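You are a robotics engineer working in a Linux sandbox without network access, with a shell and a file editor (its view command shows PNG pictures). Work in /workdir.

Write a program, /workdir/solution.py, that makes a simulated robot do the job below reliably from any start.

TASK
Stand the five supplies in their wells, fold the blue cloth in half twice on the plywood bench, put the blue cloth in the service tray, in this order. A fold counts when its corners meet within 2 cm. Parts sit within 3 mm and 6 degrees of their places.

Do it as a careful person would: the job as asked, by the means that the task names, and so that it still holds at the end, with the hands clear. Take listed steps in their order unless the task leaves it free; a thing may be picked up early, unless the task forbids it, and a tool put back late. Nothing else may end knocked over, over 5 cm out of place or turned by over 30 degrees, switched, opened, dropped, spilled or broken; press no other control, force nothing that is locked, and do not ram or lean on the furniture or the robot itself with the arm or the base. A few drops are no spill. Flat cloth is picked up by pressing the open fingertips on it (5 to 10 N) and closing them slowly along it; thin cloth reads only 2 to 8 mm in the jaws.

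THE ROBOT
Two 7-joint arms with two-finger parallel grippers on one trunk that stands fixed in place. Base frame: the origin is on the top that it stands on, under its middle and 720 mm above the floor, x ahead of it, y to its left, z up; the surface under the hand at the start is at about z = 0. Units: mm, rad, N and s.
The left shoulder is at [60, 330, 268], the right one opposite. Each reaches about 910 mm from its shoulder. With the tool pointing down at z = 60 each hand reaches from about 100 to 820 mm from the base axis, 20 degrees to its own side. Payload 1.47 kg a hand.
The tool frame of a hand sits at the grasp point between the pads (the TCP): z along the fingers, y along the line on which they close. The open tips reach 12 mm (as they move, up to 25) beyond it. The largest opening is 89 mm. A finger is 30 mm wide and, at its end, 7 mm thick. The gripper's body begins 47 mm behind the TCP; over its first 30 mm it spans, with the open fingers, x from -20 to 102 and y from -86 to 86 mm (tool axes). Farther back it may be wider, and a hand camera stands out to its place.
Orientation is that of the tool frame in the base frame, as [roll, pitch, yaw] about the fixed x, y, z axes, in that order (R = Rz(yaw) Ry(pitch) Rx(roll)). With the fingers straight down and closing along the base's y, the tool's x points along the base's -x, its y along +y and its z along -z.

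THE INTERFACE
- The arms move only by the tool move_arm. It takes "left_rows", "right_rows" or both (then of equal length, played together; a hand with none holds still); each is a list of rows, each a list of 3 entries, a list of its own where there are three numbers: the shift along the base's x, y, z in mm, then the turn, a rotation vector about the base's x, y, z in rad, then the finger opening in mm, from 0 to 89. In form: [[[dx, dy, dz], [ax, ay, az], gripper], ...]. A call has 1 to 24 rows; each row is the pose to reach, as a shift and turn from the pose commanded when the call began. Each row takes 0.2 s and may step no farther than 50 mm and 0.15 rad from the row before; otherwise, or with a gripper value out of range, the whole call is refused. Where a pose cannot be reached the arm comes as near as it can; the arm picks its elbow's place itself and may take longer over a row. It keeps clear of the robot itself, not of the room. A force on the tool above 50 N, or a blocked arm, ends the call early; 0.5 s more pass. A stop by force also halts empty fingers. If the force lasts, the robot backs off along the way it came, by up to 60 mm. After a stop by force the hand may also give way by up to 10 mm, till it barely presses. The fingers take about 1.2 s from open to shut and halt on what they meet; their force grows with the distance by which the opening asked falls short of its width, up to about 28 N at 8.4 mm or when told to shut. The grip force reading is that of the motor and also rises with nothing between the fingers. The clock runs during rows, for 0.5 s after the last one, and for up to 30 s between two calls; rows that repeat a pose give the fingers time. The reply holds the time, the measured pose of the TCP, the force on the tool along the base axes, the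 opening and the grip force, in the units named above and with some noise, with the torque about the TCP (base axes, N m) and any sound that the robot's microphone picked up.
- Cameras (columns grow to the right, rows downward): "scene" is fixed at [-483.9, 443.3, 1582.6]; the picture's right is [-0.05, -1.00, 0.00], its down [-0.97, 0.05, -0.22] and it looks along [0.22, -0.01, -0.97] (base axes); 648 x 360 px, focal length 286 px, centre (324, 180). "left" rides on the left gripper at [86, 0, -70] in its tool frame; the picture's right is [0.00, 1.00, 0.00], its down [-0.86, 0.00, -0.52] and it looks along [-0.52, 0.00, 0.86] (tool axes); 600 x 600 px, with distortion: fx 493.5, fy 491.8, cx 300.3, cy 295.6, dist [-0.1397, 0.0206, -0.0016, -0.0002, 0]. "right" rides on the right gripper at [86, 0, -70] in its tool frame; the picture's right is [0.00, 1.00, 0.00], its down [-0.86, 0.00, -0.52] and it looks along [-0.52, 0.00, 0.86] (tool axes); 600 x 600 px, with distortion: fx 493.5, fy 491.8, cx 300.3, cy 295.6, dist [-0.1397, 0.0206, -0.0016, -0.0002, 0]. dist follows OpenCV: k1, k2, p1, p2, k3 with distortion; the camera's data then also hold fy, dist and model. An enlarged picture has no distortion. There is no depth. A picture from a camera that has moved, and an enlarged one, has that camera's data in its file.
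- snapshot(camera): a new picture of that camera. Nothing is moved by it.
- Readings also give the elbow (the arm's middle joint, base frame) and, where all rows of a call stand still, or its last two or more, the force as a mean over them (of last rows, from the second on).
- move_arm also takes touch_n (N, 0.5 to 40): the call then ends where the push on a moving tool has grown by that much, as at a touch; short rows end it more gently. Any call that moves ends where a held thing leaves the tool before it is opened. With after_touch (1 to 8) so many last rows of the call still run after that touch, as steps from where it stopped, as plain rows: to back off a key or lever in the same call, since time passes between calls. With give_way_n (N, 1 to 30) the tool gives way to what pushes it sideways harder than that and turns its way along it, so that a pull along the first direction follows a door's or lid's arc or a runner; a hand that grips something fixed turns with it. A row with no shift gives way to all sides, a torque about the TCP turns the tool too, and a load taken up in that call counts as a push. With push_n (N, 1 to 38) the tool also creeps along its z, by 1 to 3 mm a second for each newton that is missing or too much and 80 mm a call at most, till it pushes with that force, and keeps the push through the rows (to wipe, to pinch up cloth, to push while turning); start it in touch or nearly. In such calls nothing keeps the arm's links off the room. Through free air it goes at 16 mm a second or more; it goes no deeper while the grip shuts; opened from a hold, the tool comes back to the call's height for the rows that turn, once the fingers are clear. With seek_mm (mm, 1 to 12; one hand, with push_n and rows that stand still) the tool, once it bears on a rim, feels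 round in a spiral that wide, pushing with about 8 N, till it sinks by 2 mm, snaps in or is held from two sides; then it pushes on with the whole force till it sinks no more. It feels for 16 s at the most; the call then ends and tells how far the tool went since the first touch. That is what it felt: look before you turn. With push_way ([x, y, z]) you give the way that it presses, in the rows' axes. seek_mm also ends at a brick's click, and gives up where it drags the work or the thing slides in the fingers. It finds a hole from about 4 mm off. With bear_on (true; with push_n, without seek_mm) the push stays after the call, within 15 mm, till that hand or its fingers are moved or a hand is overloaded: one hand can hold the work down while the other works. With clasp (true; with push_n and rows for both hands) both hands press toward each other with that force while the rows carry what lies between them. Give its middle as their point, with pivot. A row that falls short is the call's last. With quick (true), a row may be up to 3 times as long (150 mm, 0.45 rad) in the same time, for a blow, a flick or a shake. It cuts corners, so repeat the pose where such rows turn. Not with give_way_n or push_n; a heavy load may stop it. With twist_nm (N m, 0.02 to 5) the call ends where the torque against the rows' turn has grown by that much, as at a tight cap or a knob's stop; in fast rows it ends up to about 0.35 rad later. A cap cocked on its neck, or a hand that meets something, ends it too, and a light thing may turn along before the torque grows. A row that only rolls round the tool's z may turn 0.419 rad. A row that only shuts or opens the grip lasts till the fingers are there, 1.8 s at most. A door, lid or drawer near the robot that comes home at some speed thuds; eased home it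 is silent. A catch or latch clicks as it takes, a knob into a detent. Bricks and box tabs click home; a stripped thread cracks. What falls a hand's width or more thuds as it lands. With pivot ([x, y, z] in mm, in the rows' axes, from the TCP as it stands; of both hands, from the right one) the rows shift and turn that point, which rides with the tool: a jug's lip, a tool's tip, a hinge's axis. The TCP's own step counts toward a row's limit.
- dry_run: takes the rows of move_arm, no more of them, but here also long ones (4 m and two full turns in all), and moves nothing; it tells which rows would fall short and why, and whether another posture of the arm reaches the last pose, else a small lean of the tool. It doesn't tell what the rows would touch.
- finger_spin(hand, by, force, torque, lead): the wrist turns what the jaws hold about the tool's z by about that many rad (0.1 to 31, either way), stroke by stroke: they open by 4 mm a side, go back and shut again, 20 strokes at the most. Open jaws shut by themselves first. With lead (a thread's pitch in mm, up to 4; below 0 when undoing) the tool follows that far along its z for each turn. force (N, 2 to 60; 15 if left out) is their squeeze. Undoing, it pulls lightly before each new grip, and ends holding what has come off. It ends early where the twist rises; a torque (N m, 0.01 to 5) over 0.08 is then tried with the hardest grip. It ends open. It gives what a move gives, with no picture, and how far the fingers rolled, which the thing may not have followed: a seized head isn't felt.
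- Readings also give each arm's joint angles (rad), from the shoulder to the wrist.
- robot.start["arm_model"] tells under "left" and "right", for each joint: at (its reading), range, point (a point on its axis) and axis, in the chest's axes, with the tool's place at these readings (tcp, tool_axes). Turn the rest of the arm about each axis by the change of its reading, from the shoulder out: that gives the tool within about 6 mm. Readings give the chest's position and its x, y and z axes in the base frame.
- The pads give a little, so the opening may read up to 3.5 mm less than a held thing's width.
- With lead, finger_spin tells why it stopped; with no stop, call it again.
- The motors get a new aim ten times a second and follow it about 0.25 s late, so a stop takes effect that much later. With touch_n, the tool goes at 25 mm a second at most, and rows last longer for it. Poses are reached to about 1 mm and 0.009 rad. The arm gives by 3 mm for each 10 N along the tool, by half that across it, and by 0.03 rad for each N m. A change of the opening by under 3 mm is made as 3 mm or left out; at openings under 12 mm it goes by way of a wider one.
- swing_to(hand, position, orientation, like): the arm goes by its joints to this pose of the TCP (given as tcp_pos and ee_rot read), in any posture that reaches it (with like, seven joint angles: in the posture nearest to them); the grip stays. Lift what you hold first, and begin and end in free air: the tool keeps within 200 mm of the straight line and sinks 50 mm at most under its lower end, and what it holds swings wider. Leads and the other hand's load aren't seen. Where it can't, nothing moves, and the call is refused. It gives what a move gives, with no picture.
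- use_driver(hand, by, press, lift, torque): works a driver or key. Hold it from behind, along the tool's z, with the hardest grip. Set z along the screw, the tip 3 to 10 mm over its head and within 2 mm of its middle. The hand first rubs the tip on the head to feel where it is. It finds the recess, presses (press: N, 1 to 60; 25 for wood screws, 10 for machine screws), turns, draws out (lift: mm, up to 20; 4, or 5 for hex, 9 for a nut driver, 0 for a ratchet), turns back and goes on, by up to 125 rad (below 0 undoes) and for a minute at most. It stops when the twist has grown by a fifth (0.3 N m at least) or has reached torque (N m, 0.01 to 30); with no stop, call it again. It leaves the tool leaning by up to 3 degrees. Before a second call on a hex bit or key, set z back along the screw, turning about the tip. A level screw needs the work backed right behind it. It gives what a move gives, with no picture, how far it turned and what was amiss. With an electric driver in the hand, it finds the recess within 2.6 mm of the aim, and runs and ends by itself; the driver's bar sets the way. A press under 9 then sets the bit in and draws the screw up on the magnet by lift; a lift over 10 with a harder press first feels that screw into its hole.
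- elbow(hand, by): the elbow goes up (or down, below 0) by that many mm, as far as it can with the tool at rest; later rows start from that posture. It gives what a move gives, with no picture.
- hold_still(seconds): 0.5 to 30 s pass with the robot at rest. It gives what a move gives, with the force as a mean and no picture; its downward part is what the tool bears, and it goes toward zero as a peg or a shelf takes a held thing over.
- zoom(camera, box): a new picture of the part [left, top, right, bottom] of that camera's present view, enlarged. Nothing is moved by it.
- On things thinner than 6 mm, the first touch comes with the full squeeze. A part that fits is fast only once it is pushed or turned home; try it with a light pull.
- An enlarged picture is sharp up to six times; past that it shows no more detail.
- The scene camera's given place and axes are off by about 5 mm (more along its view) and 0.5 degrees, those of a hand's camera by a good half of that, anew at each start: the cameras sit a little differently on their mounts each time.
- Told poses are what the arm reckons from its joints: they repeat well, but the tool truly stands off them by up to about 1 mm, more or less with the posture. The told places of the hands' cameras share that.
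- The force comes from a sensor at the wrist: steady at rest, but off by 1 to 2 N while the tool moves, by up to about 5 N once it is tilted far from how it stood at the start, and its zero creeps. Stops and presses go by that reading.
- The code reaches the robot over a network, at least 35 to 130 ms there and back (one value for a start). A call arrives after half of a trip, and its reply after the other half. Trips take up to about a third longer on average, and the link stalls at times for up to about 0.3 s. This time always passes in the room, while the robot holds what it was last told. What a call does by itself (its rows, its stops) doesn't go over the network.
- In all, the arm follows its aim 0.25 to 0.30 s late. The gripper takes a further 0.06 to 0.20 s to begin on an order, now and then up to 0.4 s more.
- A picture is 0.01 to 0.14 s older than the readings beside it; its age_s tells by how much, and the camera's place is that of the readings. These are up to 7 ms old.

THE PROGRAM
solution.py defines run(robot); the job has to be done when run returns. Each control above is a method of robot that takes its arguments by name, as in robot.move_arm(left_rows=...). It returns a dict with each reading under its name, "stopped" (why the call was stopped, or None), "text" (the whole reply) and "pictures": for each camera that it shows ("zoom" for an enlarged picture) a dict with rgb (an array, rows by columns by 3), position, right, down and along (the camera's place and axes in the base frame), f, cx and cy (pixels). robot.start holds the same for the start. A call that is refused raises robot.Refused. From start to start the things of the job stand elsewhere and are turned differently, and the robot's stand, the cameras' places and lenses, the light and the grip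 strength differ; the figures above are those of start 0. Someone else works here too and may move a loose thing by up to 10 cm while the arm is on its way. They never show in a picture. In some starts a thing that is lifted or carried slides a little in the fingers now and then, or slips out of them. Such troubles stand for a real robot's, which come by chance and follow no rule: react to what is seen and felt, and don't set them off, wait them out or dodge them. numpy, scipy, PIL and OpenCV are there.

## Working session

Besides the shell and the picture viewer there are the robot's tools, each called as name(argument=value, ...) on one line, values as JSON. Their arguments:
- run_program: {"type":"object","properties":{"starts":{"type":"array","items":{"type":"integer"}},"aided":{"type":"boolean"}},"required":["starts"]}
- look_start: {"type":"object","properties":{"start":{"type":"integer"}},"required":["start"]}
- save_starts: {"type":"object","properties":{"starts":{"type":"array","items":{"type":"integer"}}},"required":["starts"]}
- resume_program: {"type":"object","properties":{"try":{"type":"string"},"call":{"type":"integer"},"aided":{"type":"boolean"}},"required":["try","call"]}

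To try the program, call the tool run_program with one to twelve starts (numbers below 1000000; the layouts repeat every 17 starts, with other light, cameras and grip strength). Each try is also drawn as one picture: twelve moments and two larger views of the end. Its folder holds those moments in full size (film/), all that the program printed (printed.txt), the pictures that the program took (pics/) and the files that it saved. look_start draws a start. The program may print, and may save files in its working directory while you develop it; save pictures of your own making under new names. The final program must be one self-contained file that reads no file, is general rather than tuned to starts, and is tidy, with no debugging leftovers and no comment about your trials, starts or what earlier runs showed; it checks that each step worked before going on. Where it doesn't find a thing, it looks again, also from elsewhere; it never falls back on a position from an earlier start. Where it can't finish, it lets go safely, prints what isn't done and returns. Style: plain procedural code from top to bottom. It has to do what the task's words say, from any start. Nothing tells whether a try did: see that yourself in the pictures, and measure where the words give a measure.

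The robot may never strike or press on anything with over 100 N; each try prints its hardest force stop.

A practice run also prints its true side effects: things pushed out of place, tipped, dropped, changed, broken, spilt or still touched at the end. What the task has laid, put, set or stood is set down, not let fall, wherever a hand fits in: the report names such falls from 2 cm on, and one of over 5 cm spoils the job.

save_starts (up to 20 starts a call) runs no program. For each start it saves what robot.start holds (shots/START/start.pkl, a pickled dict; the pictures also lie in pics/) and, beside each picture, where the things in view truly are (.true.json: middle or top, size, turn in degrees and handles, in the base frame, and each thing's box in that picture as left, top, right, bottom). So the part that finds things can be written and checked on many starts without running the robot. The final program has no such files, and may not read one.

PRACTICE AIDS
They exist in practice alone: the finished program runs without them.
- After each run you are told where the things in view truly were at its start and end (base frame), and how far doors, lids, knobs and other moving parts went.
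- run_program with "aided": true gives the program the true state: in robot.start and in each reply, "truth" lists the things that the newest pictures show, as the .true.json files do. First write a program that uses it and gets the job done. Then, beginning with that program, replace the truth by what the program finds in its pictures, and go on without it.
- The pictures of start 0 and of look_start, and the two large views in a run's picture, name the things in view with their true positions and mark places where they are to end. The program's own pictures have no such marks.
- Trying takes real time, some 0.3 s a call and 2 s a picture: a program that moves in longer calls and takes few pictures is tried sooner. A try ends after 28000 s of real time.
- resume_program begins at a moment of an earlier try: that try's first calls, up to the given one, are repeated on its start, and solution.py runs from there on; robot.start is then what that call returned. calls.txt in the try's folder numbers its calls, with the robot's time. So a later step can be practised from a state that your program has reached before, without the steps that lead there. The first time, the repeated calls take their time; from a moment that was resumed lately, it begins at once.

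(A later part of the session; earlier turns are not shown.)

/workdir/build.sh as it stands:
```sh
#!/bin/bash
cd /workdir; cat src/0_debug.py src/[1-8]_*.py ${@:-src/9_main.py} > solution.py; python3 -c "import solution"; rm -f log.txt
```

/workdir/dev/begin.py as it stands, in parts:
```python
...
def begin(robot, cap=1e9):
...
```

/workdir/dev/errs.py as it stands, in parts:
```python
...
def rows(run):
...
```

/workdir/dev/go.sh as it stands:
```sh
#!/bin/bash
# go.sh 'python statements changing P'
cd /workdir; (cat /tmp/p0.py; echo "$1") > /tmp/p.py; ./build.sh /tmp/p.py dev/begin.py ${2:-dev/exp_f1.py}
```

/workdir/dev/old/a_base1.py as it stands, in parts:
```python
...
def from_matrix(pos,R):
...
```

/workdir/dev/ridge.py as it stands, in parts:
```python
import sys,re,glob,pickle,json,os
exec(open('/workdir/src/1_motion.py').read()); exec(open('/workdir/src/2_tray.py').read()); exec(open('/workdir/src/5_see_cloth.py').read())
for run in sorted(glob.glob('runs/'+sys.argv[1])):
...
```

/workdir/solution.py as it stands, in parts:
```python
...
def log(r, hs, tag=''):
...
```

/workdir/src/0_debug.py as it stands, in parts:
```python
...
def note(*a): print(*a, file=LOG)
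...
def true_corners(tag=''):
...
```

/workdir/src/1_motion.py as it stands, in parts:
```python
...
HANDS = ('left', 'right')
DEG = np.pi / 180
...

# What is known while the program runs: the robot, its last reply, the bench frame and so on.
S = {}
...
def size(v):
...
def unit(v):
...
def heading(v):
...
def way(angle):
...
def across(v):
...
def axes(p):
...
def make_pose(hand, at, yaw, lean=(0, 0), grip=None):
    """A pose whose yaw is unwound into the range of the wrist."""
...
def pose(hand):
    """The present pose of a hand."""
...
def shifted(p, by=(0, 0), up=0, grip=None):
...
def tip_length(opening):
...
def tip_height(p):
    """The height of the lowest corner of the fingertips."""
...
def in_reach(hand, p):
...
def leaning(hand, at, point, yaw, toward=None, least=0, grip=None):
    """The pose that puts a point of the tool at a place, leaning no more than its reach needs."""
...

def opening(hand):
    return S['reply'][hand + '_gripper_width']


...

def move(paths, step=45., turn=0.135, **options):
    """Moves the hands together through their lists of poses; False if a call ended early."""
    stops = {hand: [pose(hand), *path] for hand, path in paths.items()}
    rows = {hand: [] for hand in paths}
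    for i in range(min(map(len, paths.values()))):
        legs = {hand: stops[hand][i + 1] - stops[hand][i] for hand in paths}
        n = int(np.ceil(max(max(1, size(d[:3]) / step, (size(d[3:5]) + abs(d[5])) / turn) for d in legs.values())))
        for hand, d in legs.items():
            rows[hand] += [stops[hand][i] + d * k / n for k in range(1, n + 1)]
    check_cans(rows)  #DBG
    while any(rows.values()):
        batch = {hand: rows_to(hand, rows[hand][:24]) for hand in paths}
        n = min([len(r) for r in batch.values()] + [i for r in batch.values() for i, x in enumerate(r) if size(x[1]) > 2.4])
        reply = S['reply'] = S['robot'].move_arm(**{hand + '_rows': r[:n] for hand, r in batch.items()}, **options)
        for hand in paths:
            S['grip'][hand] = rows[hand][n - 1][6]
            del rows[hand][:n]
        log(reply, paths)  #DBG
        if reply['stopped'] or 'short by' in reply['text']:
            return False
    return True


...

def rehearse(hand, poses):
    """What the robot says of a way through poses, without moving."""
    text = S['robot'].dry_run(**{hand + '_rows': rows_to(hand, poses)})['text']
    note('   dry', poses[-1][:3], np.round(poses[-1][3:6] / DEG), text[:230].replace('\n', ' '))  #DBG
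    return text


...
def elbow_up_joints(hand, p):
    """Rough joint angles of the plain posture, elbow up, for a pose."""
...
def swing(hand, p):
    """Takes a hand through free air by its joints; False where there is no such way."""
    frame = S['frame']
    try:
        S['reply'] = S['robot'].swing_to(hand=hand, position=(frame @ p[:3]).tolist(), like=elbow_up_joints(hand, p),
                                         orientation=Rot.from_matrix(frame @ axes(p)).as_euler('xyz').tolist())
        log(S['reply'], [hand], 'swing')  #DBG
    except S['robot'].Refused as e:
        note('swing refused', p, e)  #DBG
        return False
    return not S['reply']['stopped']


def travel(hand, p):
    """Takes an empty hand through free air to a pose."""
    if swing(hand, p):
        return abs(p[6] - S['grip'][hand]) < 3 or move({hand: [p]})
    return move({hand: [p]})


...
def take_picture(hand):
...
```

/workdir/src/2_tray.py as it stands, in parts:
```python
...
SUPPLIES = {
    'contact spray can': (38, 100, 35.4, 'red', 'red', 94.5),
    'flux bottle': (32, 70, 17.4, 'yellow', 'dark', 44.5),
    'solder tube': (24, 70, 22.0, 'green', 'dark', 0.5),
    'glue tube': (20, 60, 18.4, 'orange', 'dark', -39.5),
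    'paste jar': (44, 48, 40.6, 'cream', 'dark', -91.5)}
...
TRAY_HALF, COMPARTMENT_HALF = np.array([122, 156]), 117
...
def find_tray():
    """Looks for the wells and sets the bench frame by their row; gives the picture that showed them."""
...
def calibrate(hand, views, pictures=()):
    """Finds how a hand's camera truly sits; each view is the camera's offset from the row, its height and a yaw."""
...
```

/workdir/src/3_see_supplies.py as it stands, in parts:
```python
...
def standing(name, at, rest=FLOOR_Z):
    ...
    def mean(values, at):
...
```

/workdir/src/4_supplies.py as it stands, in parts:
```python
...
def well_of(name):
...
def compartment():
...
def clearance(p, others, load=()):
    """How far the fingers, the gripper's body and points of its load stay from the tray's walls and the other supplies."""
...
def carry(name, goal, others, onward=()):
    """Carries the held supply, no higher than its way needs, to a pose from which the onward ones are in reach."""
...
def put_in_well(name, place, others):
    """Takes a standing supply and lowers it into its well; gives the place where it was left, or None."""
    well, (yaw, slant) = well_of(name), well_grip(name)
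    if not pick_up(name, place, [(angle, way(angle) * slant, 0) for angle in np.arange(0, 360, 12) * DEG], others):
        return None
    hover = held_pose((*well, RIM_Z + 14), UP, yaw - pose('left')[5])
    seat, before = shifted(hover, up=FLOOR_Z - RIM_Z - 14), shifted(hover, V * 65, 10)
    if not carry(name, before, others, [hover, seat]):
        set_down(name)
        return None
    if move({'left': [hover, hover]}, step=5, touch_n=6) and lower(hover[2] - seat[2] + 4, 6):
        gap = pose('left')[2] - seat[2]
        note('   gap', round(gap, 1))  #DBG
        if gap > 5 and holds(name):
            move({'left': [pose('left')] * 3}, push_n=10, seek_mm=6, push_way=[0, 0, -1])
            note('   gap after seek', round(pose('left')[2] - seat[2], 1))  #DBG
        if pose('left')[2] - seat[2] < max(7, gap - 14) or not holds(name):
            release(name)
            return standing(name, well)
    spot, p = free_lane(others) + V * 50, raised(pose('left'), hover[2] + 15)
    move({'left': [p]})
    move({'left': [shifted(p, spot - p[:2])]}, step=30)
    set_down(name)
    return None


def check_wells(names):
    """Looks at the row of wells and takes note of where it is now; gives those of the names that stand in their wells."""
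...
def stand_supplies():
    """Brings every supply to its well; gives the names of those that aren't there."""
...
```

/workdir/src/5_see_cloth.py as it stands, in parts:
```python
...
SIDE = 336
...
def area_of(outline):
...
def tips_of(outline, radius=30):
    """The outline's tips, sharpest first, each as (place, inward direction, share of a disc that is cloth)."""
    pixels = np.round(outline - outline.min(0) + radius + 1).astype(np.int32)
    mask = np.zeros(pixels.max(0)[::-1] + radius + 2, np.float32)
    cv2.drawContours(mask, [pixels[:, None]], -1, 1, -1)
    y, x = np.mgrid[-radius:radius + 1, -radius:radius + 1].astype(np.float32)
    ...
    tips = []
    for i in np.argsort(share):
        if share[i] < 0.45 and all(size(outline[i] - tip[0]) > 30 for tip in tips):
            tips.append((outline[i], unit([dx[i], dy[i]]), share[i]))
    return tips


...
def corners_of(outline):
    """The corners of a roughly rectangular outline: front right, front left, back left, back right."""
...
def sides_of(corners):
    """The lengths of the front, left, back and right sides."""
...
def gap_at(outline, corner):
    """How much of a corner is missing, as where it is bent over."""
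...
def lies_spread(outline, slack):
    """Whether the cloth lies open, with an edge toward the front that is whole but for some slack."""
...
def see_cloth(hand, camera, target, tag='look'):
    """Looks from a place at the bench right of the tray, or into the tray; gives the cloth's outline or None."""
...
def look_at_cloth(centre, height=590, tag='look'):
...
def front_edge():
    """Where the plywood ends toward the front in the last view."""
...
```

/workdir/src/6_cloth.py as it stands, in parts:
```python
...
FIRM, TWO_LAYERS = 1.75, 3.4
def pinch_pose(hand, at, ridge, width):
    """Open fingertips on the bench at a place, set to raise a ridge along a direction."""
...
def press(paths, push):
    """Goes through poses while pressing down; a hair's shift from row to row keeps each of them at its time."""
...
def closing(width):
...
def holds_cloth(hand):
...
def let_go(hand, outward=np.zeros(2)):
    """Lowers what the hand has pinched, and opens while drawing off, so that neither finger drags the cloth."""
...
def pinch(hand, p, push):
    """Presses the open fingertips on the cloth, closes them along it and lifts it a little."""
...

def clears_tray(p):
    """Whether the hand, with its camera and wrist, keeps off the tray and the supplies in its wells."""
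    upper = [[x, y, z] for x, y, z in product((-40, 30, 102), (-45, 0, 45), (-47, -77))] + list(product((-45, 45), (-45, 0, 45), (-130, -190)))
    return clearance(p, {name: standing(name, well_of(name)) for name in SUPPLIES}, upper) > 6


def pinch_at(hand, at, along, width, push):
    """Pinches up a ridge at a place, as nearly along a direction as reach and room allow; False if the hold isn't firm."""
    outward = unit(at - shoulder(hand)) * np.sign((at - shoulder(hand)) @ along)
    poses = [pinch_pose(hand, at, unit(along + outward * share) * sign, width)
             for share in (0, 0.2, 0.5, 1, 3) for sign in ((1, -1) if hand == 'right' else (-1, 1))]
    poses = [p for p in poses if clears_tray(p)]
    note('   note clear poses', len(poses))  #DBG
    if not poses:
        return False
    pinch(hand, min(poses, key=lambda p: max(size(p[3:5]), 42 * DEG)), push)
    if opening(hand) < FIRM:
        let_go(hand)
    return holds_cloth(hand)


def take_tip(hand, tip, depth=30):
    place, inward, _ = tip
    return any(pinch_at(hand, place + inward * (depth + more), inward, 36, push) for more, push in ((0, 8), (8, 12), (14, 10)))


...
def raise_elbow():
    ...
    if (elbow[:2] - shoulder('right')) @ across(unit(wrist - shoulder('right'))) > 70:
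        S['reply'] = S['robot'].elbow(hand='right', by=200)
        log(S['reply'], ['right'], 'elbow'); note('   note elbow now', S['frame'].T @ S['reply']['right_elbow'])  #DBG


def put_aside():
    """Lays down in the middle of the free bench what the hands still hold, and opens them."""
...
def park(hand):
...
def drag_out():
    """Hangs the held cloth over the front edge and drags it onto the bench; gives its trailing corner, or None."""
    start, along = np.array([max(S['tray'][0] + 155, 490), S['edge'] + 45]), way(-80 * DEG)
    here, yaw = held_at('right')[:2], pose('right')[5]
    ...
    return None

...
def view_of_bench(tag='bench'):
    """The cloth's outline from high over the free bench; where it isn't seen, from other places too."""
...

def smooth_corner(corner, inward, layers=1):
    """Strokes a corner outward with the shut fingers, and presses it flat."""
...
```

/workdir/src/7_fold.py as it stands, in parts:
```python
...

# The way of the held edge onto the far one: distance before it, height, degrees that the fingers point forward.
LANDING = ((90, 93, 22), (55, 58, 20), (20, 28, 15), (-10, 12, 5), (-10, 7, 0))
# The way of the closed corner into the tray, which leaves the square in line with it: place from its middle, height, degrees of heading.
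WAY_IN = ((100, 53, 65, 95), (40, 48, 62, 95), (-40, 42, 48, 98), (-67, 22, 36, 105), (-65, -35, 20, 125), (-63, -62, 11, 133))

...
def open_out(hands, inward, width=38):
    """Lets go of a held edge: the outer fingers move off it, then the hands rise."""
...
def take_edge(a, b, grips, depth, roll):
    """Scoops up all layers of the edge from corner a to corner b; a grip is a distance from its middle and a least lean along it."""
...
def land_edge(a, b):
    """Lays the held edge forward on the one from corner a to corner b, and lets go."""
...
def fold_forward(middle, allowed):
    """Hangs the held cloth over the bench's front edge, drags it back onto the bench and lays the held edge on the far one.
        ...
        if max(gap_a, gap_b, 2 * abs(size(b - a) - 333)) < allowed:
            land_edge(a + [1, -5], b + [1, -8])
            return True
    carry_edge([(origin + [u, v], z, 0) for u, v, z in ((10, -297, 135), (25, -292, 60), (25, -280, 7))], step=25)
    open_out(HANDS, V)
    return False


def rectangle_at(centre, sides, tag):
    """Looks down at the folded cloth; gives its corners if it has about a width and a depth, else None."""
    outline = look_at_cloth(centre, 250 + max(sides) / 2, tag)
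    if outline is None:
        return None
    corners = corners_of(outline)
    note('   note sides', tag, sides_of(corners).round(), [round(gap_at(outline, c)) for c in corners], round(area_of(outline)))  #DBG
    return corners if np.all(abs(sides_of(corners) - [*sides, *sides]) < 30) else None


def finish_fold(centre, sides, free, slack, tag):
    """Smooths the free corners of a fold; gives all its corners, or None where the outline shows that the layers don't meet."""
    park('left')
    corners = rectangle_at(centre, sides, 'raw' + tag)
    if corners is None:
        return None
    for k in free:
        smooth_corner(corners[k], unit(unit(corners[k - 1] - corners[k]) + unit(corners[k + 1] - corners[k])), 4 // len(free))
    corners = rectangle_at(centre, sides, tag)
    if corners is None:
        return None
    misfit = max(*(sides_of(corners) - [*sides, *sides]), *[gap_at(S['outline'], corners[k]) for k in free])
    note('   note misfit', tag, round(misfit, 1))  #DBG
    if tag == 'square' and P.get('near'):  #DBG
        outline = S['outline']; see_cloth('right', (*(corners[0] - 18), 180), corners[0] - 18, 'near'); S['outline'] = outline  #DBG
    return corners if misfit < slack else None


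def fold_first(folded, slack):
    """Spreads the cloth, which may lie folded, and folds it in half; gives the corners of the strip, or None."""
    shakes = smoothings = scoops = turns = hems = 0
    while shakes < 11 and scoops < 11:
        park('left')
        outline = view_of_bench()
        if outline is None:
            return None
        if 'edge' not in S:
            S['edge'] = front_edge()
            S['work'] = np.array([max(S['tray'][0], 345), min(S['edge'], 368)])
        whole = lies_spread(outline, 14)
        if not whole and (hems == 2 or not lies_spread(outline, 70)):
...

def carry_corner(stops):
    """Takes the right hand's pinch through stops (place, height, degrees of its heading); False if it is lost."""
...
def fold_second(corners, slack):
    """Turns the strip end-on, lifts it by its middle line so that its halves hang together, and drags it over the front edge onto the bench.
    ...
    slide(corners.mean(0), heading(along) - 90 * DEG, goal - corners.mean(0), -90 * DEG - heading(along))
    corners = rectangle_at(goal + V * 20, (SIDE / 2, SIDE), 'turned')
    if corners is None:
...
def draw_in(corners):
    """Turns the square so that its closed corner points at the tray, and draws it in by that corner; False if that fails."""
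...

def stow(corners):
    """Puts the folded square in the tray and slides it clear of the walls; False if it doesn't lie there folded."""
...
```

```bash
cd /workdir; python3 - <<'EOF'
import re
s=open('src/6_cloth.py').read()
a=s.index('def clears_tray'); b=s.index('def take_tip')
s=s[:a]+'''def clears_tray(p):
    """Whether the hand, with its camera and wrist, keeps off the tray and the supplies in its wells."""
    upper = [*product([102], (-18, 18), (-61, -90)), *product((-45, 45), (-45, 0, 45), (-77, -130, -190))]
    return clearance(p, {name: standing(name, well_of(name)) for name in SUPPLIES}, upper) > 5


def pinch_at(hand, at, along, width, push):
    """Pinches up a ridge at a place, as nearly along a direction as reach and room allow; False if the hold isn't firm.

    The way round that the hand stands matters too: the other one twists the corner when the cloth is lifted."""
    turns = [0, 11, -11, 22, -22, 33, -33, 45, -45, 60, -60, 75, -75]
    turns = np.add(turns, 180) if hand == 'left' else turns[:7] + [180, 158, 202] + turns[7:]
    poses = [p for p in (pinch_pose(hand, at, way(heading(along) + turn * DEG), width) for turn in turns) if clears_tray(p)]
    note('   note clear poses', len(poses))  #DBG
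    if not poses:
        return False
    pinch(hand, min(poses, key=lambda p: max(size(p[3:5]), 37 * DEG)), push)
    if opening(hand) < FIRM:
        let_go(hand)
    return holds_cloth(hand)


'''+s[b:]
a=s.index('def smooth_corner')
s=s[:a]+'''def smooth_corner(corner, inward, layers):
    """Strokes a corner outward and presses it flat; where the hand can stand upright, a pinch across it takes out its curl too."""
    yaw = heading(across(inward) * -np.sign(across(inward)[0]))
    width, inside = (26, 32) if in_reach('right', make_pose('right', (*(corner + inward * 25), 28), yaw)) else (0, 16)

    def at(further, z):
        p = leaning('right', (*(corner + inward * (inside + further)), 0), [0, 0, tip_length(width)], yaw, grip=width)
        return shifted(p, up=z - tip_height(p))
    travel('right', at(55, 70))
    move({'right': [at(55, 6.3 * layers - 1), at(2, 3.3 * layers + 2), at(0, layers + 3)]}, step=10)
    press({'right': [pose('right')] * 7}, 6)
    if width:
        press({'right': [shifted(pose('right'), grip=w) for w in closing(width)]}, 6)
        move({'right': [shifted(pose('right'), up=2, grip=w) for w in (0, 0, 12, 18, 18, 18)]})
    move({'right': [shifted(pose('right'), up=z) for z in (10, 60)]})
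'''
open('src/6_cloth.py','w').write(s)

s=open('src/7_fold.py').read()
s=s.replace("WAY_IN = ((100, 53, 65, 95), (40, 48, 62, 95), (-40, 42, 48, 98), (-67, 22, 36, 105), (-65, -35, 20, 125), (-63, -62, 11, 133))",
"WAY_IN = ((100, 66, 65, 93), (40, 72, 62, 90), (-45, 72, 50, 93), (-72, 50, 40, 102), (-68, -35, 20, 127), (-65, -62, 11, 135))")
s=s.replace("land_edge(a + [1, -5], b + [1, -8])","land_edge(a + [1.5, -3], b + [1.5, -7])")
a=s.index('def rectangle_at'); b=s.index('def carry_corner')
s=s[:a]+'''def rectangle_at(centre, sides, tag):
    """Looks down at the folded cloth; gives its corners if it has about a width and a depth, else None."""
    outline = look_at_cloth(centre, 250 + max(sides) / 2, tag)
    if outline is None:
        return None
    corners = corners_of(outline)
    note('   note sides', tag, sides_of(corners).round(), [round(gap_at(outline, c)) for c in corners], round(area_of(outline)))  #DBG
    return corners if np.all(abs(sides_of(corners) - [*sides, *sides]) < 30) else None


def finish_fold(centre, sides, free, slack, tag):
    """Smooths the free corners of a fold; gives all its corners, or None where the outline shows that the layers don't meet."""
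    corners = rectangle_at(centre, sides, 'raw' + tag)
    if corners is None:
        return None
    for k in free:
        smooth_corner(corners[k], unit(unit(corners[k - 1] - corners[k]) + unit(corners[k - 3] - corners[k])), 4 // len(free))
    corners = rectangle_at(centre, sides, tag)
    if corners is None:
        return None
    misfit = max(*(sides_of(corners) - [*sides, *sides]), *[gap_at(S['outline'], corners[k]) for k in free])
    note('   note misfit', tag, round(misfit, 1))  #DBG
    return corners if misfit < slack else None


def fold_first(folded):
    """Spreads the cloth, which may lie folded, and folds it in half; gives the corners of the strip, or None."""
    smoothed, scoops, turns = False, 0, 0
    while in_time():
        park('left')
        outline = view_of_bench()
        if outline is None:
            return None
        if 'edge' not in S:
            S['edge'] = front_edge()
            S['work'] = np.array([max(S['tray'][0], 345), min(S['edge'], 368)])
        if not lies_spread(outline, 14) or scoops > 3:
            (tumble if folded else shake_out)(outline)
            smoothed, scoops, folded = False, 0, not folded
            continue
        corners = corners_of(outline)
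        b, a = corners[:2]
        bent = [corner for corner in (a, b) if gap_at(outline, corner) > 12]
        if bent and not smoothed:
            for corner in bent:
                smooth_corner(corner, unit(unit(a + b - 2 * corner) - across(unit(b - a))), 1)
            smoothed = True
            continue
        apart = size(b - a) / 2 - 38
        if not take_edge(a, b, {'left': (-apart, 8), 'right': (apart, 0)}, *SCOOPS[scoops % 3]):
            scoops += 1
        elif fold_forward((a + b) / 2, 14 + 4 * turns):
            park('left')
            return rectangle_at(np.array([S['work'][0] + 323, S['edge'] - 150]), (SIDE, SIDE / 2), 'folded')
        else:
            smoothed, turns = False, turns + 1
    return None


'''+s[b:]
s=s.replace("# The way of the held edge","# How far from an edge the inner fingers press to scoop it up, and by how many degrees the hands are rolled; for three tries.\nSCOOPS = ((28, 1.2), (34, 1.5), (40, 1.0))\n# The way of the held edge")
s=s.replace("corners = rectangle_at(goal + V * 20, (SIDE / 2, SIDE), 'turned')","corners = finish_fold(goal + V * 20, (SIDE / 2, SIDE), (3, 0), slack + 2, 'strip')")
s=s.replace("    open_out(HANDS, V)\n    return finish_fold(","    open_out(HANDS, V)\n    park('left')\n    return finish_fold(")
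a=s.index('def stow')
s=s[:a]+'''def stow(corners, slack):
    """Puts the folded square in the tray; False if it isn't there folded. One that has come apart is taken out while there is time."""
    if not draw_in(corners):
        return False
    for offset in ((50, 60), (0, 110)):
        outline = see_cloth('right', (*(compartment() + offset), 340), compartment(), 'tray')
        if outline is not None:
            corners = corners_of(outline)
            note('   note in tray', (corners - compartment()).round().tolist(), sides_of(corners).round(), [round(gap_at(outline, c)) for c in corners])  #DBG
            if abs(sides_of(corners) - SIDE / 2).max() < slack + 8 and abs(outline - compartment()).max() < COMPARTMENT_HALF + 28:
                return True
    if outline is not None and in_time() and any(pinch_at('right', outline.mean(0) + [0, v], U, 40, 10) for v in (0, 20)):
        move({'right': [shifted(pose('right'), up=330)]})
        put_aside()
    return False
'''
open('src/7_fold.py','w').write(s)

s=open('src/1_motion.py').read()
s=s.replace("# What is known while","# After so many seconds nothing is begun anew.\nPATIENCE = 1000\n\n# What is known while")
s=s.replace("def opening(hand):","def in_time():\n    return S['reply']['time'] < PATIENCE\n\n\ndef opening(hand):")
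open('src/1_motion.py','w').write(s)
EOF
cat > src/9_main.py <<'EOF'


# ---------------------------------------------------------------- the job

def fold_and_stow():
    """Folds the cloth twice and puts it in the tray, beginning anew where a fold isn't good; False if that never works."""
    for attempt in range(6):
        slack = 11 + 2 * attempt if S['reply']['time'] < PATIENCE - 300 else 30
        corners = fold_first(attempt > 0)
        if corners is not None:
            corners = fold_second(corners, slack)
        if corners is not None and stow(corners, slack):
            return True
    return False


def do_job(to_do):
    """Does the steps in their order, and strikes each one that has worked from the list."""
    overview = find_tray()
    if overview is None:
        return
    travel('left', make_pose('left', (100, 330, 330), np.pi))
    calibrate('right', [(200, 260, 450, 250), (120, 100, 280, 350), (200, 200, 280, 180), (50, 110, 280, 110)])
    travel('right', make_pose('right', (720, -230, 330), np.pi))
    calibrate('left', [(0, 60, 250, 100), (0, 106, 240, 270), (0, 180, 200, 270)], [overview])
    missing = stand_supplies()
    note('== supplies', missing, round(S['reply']['time']), list(S['tries'].values()))  #DBG
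    to_do[:-1] = [f'stand the {name} in its well' for name in missing]
    if fold_and_stow():
        to_do.pop()
    park('right')
    stood = [name for name in SUPPLIES if name not in missing]
    to_do += [f'keep the {name} in its well' for name in set(stood) - set(check_wells(stood))]
    take_picture('scene'); true_corners('end')  #DBG
    park('left')


def run(robot):
    S.clear()
    S.update({'robot': robot, 'reply': robot.start, 'frame': np.eye(3), 'hold': {}, 'camera error': {}, 'grip': dict.fromkeys(HANDS, 89.)})
    to_do = ['stand the supplies in their wells', 'fold the cloth twice and put it in the tray']
    try:
        do_job(to_do)
    except robot.Refused as refusal:
        print('The robot refused a move:', refusal)
    print('Not done: ' + '; '.join(to_do) if to_do else 'The job is done.')
EOF
cat > dev/exp_way.py <<'EOF'

def run(robot):
    begin(robot)
    S['tray'] = np.array([320., 120.]); S['row'] = np.array([322., -2., 0]); S['edge'] = 368.; S['work'] = np.array([345., 368.])
    S['camera error']['right'] = np.array([0.1, -4.9, 3.0, 0.18 * DEG, -0.16 * DEG, 0.03 * DEG])
    corners = finish_fold(np.array([570., 245.]), (168, 168), (0,), 11, 'square')
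    print(stow(corners, 11))
EOF
dev/go.sh "P.update(cap=1e9)" dev/exp_way.py
```

```text
(no output)
```

resume_program(try="108_start90", call=135, aided=true)

```text
start 90: the program ran to its end; ended at 369 s after 35 calls; force stops 0; side effects: none; picture: runs/114_start90/film.png
truly, at the start (base frame, mm): contact spray can middle [87.0, -57.0, 19.0], turned 140.0 degrees; flux bottle middle [132.0, 176.0, 47.0], turned 153.0 degrees; paste jar middle [249.0, 142.0, 36.0], turned -78.0 degrees; blue cloth middle [589.0, -484.0, 22.0], its own corners [[658.0, -576.0, 10.0], [662.0, -492.0, 1.0], [576.0, -359.0, 2.0], [535.0, -576.0, 1.0]], 23% lying open; plywood bench top [99.0, -184.0, 0.0], turned 135.0 degrees; service tray top [335.0, -117.0, 4.0], turned 135.0 degrees; service tray middle [311.0, -141.0, 15.0], turned 135.0 degrees; supplies mat middle [183.0, 85.0, 6.0], turned 141.0 degrees
truly, at the end (base frame, mm): contact spray can middle [87.0, -57.0, 19.0], turned 140.0 degrees; flux bottle middle [132.0, 176.0, 47.0], turned 153.0 degrees; solder tube middle [138.0, 104.0, 47.0], turned 10.0 degrees; glue tube middle [192.0, 38.0, 42.0], turned -47.0 degrees; paste jar middle [249.0, 142.0, 36.0], turned -78.0 degrees; blue cloth middle [332.0, -126.0, 8.0], its own corners [[441.0, -147.0, 5.0], [440.0, -142.0, 11.0], [445.0, -142.0, 7.0], [442.0, -140.0, 5.0]], 25% lying open; plywood bench top [99.0, -184.0, 0.0], turned 135.0 degrees; service tray top [335.0, -117.0, 4.0], turned 135.0 degrees; service tray middle [311.0, -142.0, 15.0], turned 135.0 degrees; supplies mat middle [183.0, 85.0, 6.0], turned 141.0 degrees
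True
```

```bash
cd /workdir; for r in runs/114_*; do echo $r; grep -E "variant|CLOTH|note " $r/log.txt | cut -c1-170; cat $r/printed.txt; done; python3 dev/raw.py 3 420 '114_start90/K*.pkl'
```

```text
runs/114_start90
   CLOTH rawsquare 303 [[655, 317, 1], [641, 315, 31], [653, 327, 2], [651, 325, 1]] [33, 34, 3, 9, 9, 33] 0.25 31.0
   note sides rawsquare [168. 174. 171. 171.] [2, 1, 2, 5] 29340
   CLOTH square 326 [[655, 319, 1], [651, 325, 5], [653, 328, 2], [651, 327, 1]] [8, 5, 3, 9, 9, 5] 0.26 16.0
   note sides square [170. 173. 171. 168.] [3, 4, 1, 4] 29169
   note misfit square 5.5
   CLOTH ready 340 [[718, 226, 1], [720, 232, 6], [723, 234, 2], [720, 235, 1]] [8, 6, 4, 9, 9, 6] 0.26 15.0
   note sides ready [170. 173. 172. 169.] [3, 3, 1, 5] 29215
   note corner 4.0
   CLOTH way 353 [[684, 203, 1], [685, 209, 6], [689, 210, 2], [686, 212, 1]] [8, 6, 4, 9, 9, 6] 0.24 61.0
   note CAN right (23, 'paste jar', [255.0, 92.0, 33.0])
   CLOTH way 360 [[415, 209, 5], [411, 211, 11], [414, 214, 7], [412, 214, 5]] [8, 6, 3, 6, 5, 6] 0.24 24.0
   note CAN right (20, 'paste jar', [250.0, 88.0, 35.0])
   note CAN right (18, 'paste jar', [250.0, 87.0, 43.0])
   CLOTH tray 369 [[416, 208, 5], [412, 211, 11], [415, 214, 7], [412, 214, 5]] [8, 6, 4, 7, 7, 7] 0.25 19.0
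   note in tray [[99.0, 62.0], [-69.0, 89.0], [-93.0, -84.0], [68.0, -106.0]] [170. 175. 162. 171.] [3, 1, 5, 4]
True
```

View /tmp/m.png

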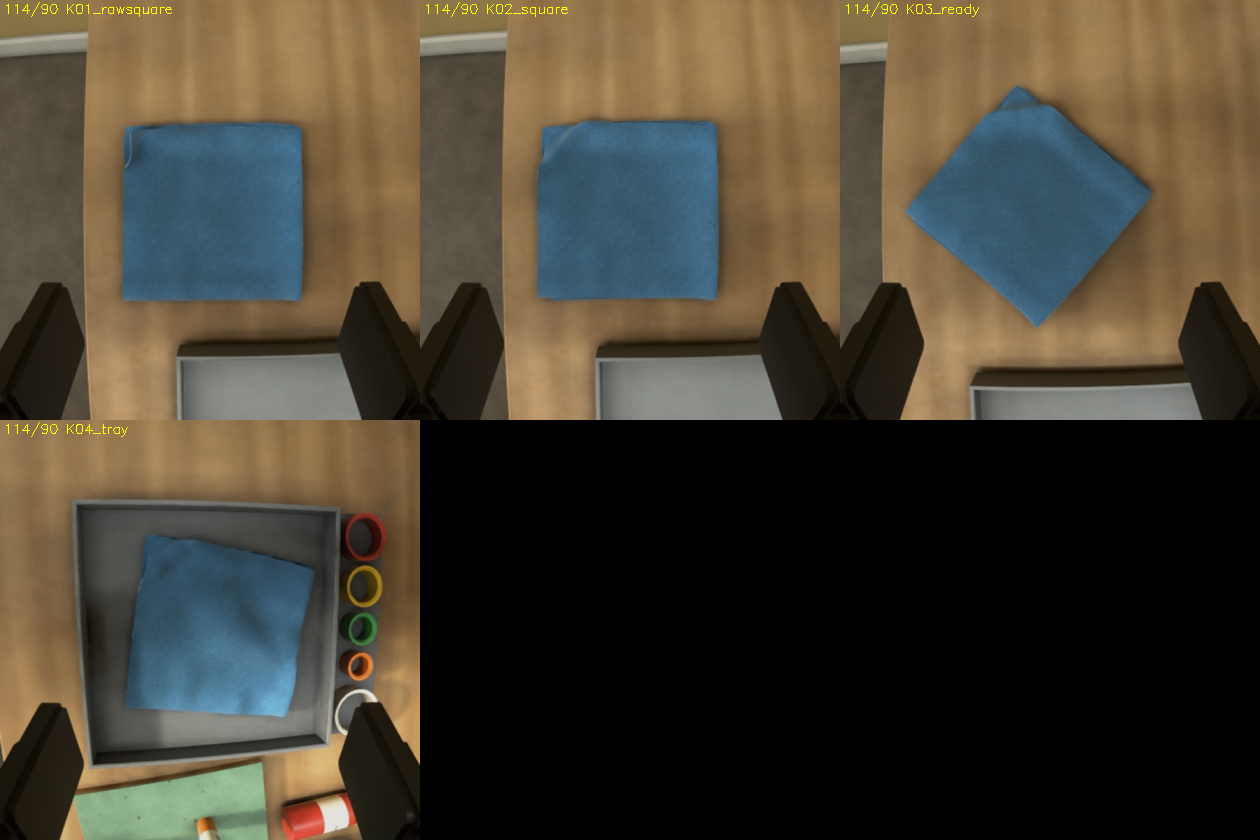

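```bash
cd /workdir; python3 - <<'EOF'
s=open('src/1_motion.py').read()
s=s.replace("# After so many seconds nothing is begun anew.\nPATIENCE = 1000\n","# Seconds after which a fold that isn't quite good is left as it is, and after which the cloth is given up.\nCONTENT_AFTER, GIVE_UP_AFTER = 800, 1100\n")
s=s.replace("def in_time():\n    return S['reply']['time'] < PATIENCE\n","def before(seconds):\n    return S['reply']['time'] < seconds\n")
s=s.replace('''def move(paths, step=45.''','''def call(control, **arguments):
    """Calls a control that moves the robot, and keeps its reply; False if it is refused or stopped."""
    try:
        S['reply'] = getattr(S['robot'], control)(**arguments)
    except S['robot'].Refused as e:  #DBG
        note('   note refused', control, e); return False  #DBG
    except S['robot'].Refused:
        return False
    return not S['reply']['stopped']


def move(paths, step=45.''')
old=s[s.index("        reply = S['reply'] = S['robot'].move_arm"):s.index("def rehearse")]
new='''        went = call('move_arm', **{hand + '_rows': r[:n] for hand, r in batch.items()}, **options)
        for hand in paths:
            S['grip'][hand] = rows[hand][n - 1][6]
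            del rows[hand][:n]
        log(S['reply'], paths)  #DBG
        if not went or 'short by' in S['reply']['text']:
            return False
    return True


'''
s=s.replace(old,new)
old=s[s.index("    frame = S['frame']\n    try:"):s.index("def travel")]
new='''    frame = S['frame']
    went = call('swing_to', hand=hand, position=(frame @ p[:3]).tolist(), like=elbow_up_joints(hand, p),
                orientation=Rot.from_matrix(frame @ axes(p)).as_euler('xyz').tolist())
    log(S['reply'], [hand], 'swing')  #DBG
    return went


'''
s=s.replace(old,new)
open('src/1_motion.py','w').write(s)

s=open('src/6_cloth.py').read()
s=s.replace("        S['reply'] = S['robot'].elbow(hand='right', by=200)\n","        call('elbow', hand='right', by=200)\n")
open('src/6_cloth.py','w').write(s)

s=open('src/5_see_cloth.py').read()
s=s.replace("if share[i] < 0.45 and all(","if (share[i] < 0.45 or not tips) and all(")
open('src/5_see_cloth.py','w').write(s)

s=open('src/7_fold.py').read()
s=s.replace("while in_time():","while before(GIVE_UP_AFTER):")
s=s.replace("    return corners if misfit < slack else None","    return corners if misfit < slack or not before(CONTENT_AFTER) else None")
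s=s.replace("if outline is not None and in_time() and any(","if outline is not None and before(CONTENT_AFTER) and any(")
s=s.replace("finish_fold(goal + V * 20, (SIDE / 2, SIDE), (3, 0), slack + 2, 'strip')","finish_fold(goal + V * 20, (SIDE / 2 - 3, SIDE + 4), (3, 0), slack, 'strip')")
open('src/7_fold.py','w').write(s)

s=open('src/4_supplies.py').read()
s=s.replace("seat, before = shifted(","seat, ready = shifted(").replace("carry(name, before, others","carry(name, ready, others")
open('src/4_supplies.py','w').write(s)
EOF
cat > src/9_main.py <<'EOF'


# ---------------------------------------------------------------- the job

def fold_and_stow():
    """Folds the cloth twice and puts it in the tray, beginning anew where a fold isn't good; False if that never works."""
    for attempt in range(8):
        slack = 12 + 1.5 * attempt
        corners = fold_first(attempt > 0)
        if corners is not None:
            corners = fold_second(corners, slack)
        if corners is not None and stow(corners, slack):
            return True
    return False


def run(robot):
    S.clear()
    S.update({'robot': robot, 'reply': robot.start, 'frame': np.eye(3), 'hold': {}, 'camera error': {}, 'grip': dict.fromkeys(HANDS, 89.)})
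    overview = find_tray()
    if overview is None:
        print('Nothing is done: the service tray was not found.')
        return
    travel('left', make_pose('left', (100, 330, 330), np.pi))
    calibrate('right', [(200, 260, 450, 250), (120, 100, 280, 350), (200, 200, 280, 180), (50, 110, 280, 110)])
    travel('right', make_pose('right', (720, -230, 330), np.pi))
    calibrate('left', [(0, 60, 250, 100), (0, 106, 240, 270), (0, 180, 200, 270)], [overview])
    missing = stand_supplies()
    note('== supplies', missing, round(S['reply']['time']), list(S['tries'].values()))  #DBG
    stowed = fold_and_stow()
    park('right')
    seen = check_wells(SUPPLIES)
    take_picture('scene'); true_corners('end')  #DBG
    park('left')
    undone = [f'the {name} is not seen in its well' for name in SUPPLIES if name not in seen]
    if not stowed:
        undone.append('the cloth does not lie folded in the tray')
    print('Not done: ' + '; '.join(undone) + '.' if undone else 'The job is done.')
EOF
grep -n "move_fast\|in_time\|P\[\|P\.get\|before\b" src/*.py | cut -c1-140; ./build.sh; python3 -m pyflakes solution.py 2>&1 | head; python3 - <<'EOF'
import ast,builtins
src=open('/workdir/solution.py').read(); t=ast.parse(src)
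import solution
names={n.id for n in ast.walk(t) if isinstance(n,ast.Name) and isinstance(n.ctx,ast.Load)}
stored={n.id for n in ast.walk(t) if isinstance(n,ast.Name) and isinstance(n.ctx,ast.Store)}|{a.arg for n in ast.walk(t) if isinstance(n,ast.arguments) for a in n.args+([n.vararg] if n.vararg else [])+([n.kwarg] if n.kwarg else [])}|{n.name for n in ast.walk(t) if isinstance(n,ast.FunctionDef)}
print('undefined',names-stored-set(dir(solution))-set(dir(builtins)))
print('unused',{n.name for n in t.body if isinstance(n,ast.FunctionDef)}-names)
EOF
```

```text
src/1_motion.py:146:def before(seconds):
src/4_supplies.py:266:    """Standing supplies go first, the tallest before the others; then those that lie in the tray."""
src/7_fold.py:7:# The way of the held edge onto the far one: distance before it, height, degrees that the fingers point forward.
src/7_fold.py:150:    return corners if misfit < slack or not before(CONTENT_AFTER) else None
src/7_fold.py:156:    while before(GIVE_UP_AFTER):
src/7_fold.py:277:    if outline is not None and before(CONTENT_AFTER) and any(pinch_at('right', outline.mean(0) + [0, v], U, 40, 10) for v 
python3.13: No module named pyflakes
undefined {'e'}
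unused {'run'}
```

```bash
cd /workdir; cat > /tmp/cl2.py <<'EOF'
import os; os.chdir('/tmp')
exec(open('/workdir/solution.py').read())
note=lambda *a:None
S['frame']=Rot.from_euler('z',-45*DEG).as_matrix(); S['grip']={'left':36,'right':36}
chosen=[]
def pinch(hand,p,push): chosen.append(p)
opening=lambda h:3
holds_cloth=lambda h:True
for tray,at,a in [((370,120),(608,322),-110),((370,120),(600,305),-87),((370,120),(555,310),-90),((370,120),(570,295),-108),((370,120),(524,280),-86),((320,120),(612,310),-111),((320,120),(560,290),-94),((320,120),(570,290),-127),((320,120),(500,300),-82),((370,120),(590,300),-86),((270,120),(565,297),-83)]:
    S['tray']=np.array(tray,float); S['row']=np.array([tray[0]+2,tray[1]-122,0.])
    ok=pinch_at('left',np.array(at,float),way(a*DEG),36,8); p=chosen[-1]
    print(tray,at,a,ok,'ridge',round(p[5]/DEG-180),'lean',round(size(p[3:5])/DEG))
for tray,at,a in [((370,120),(590,60),70),((370,120),(560,30),60),((370,120),(540,20),50),((320,120),(560,60),80),((370,120),(360,160),0)]:
    S['tray']=np.array(tray,float); S['row']=np.array([tray[0]+2,tray[1]-122,0.])
    ok=pinch_at('right',np.array(at,float),way(a*DEG),36,8); p=chosen[-1]
    print(tray,at,a,ok,'ridge',round(p[5]/DEG),'lean',round(size(p[3:5])/DEG))
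EOF
python3 /tmp/cl2.py
```

```text
(370, 120) (608, 322) -110 True ridge -143 lean 34
(370, 120) (600, 305) -87 True ridge -27 lean 28
(370, 120) (555, 310) -90 True ridge -57 lean 30
(370, 120) (570, 295) -108 True ridge -130 lean 26
(370, 120) (524, 280) -86 True ridge -119 lean 10
(320, 120) (612, 310) -111 True ridge -144 lean 36
(320, 120) (560, 290) -94 True ridge -127 lean 24
(320, 120) (570, 290) -127 True ridge -127 lean 30
(320, 120) (500, 300) -82 True ridge -82 lean 0
(370, 120) (590, 300) -86 True ridge -41 lean 32
(270, 120) (565, 297) -83 True ridge -50 lean 26
(370, 120) (590, 60) 70 True ridge 70 lean 0
(370, 120) (560, 30) 60 True ridge 60 lean 0
(370, 120) (540, 20) 50 True ridge 39 lean 0
(320, 120) (560, 60) 80 True ridge 80 lean 0
(370, 120) (360, 160) 0 True ridge 360 lean 0
```

```bash
cd /workdir; sed -i "s/np.array(\[max(S\['tray'\]\[0\] + 155, 490), S\['edge'\] + 45\]), way(-80 \* DEG)/np.array([max(S['tray'][0] + 128, 455), S['edge'] + 45]), way(-70 * DEG)/" src/6_cloth.py; grep -n "way(-70" src/6_cloth.py; ./build.sh; mkdir -p dev/old/v11; cp src/*.py dev/old/v11/
```

```text
145:    start, along = np.array([max(S['tray'][0] + 128, 455), S['edge'] + 45]), way(-70 * DEG)
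```

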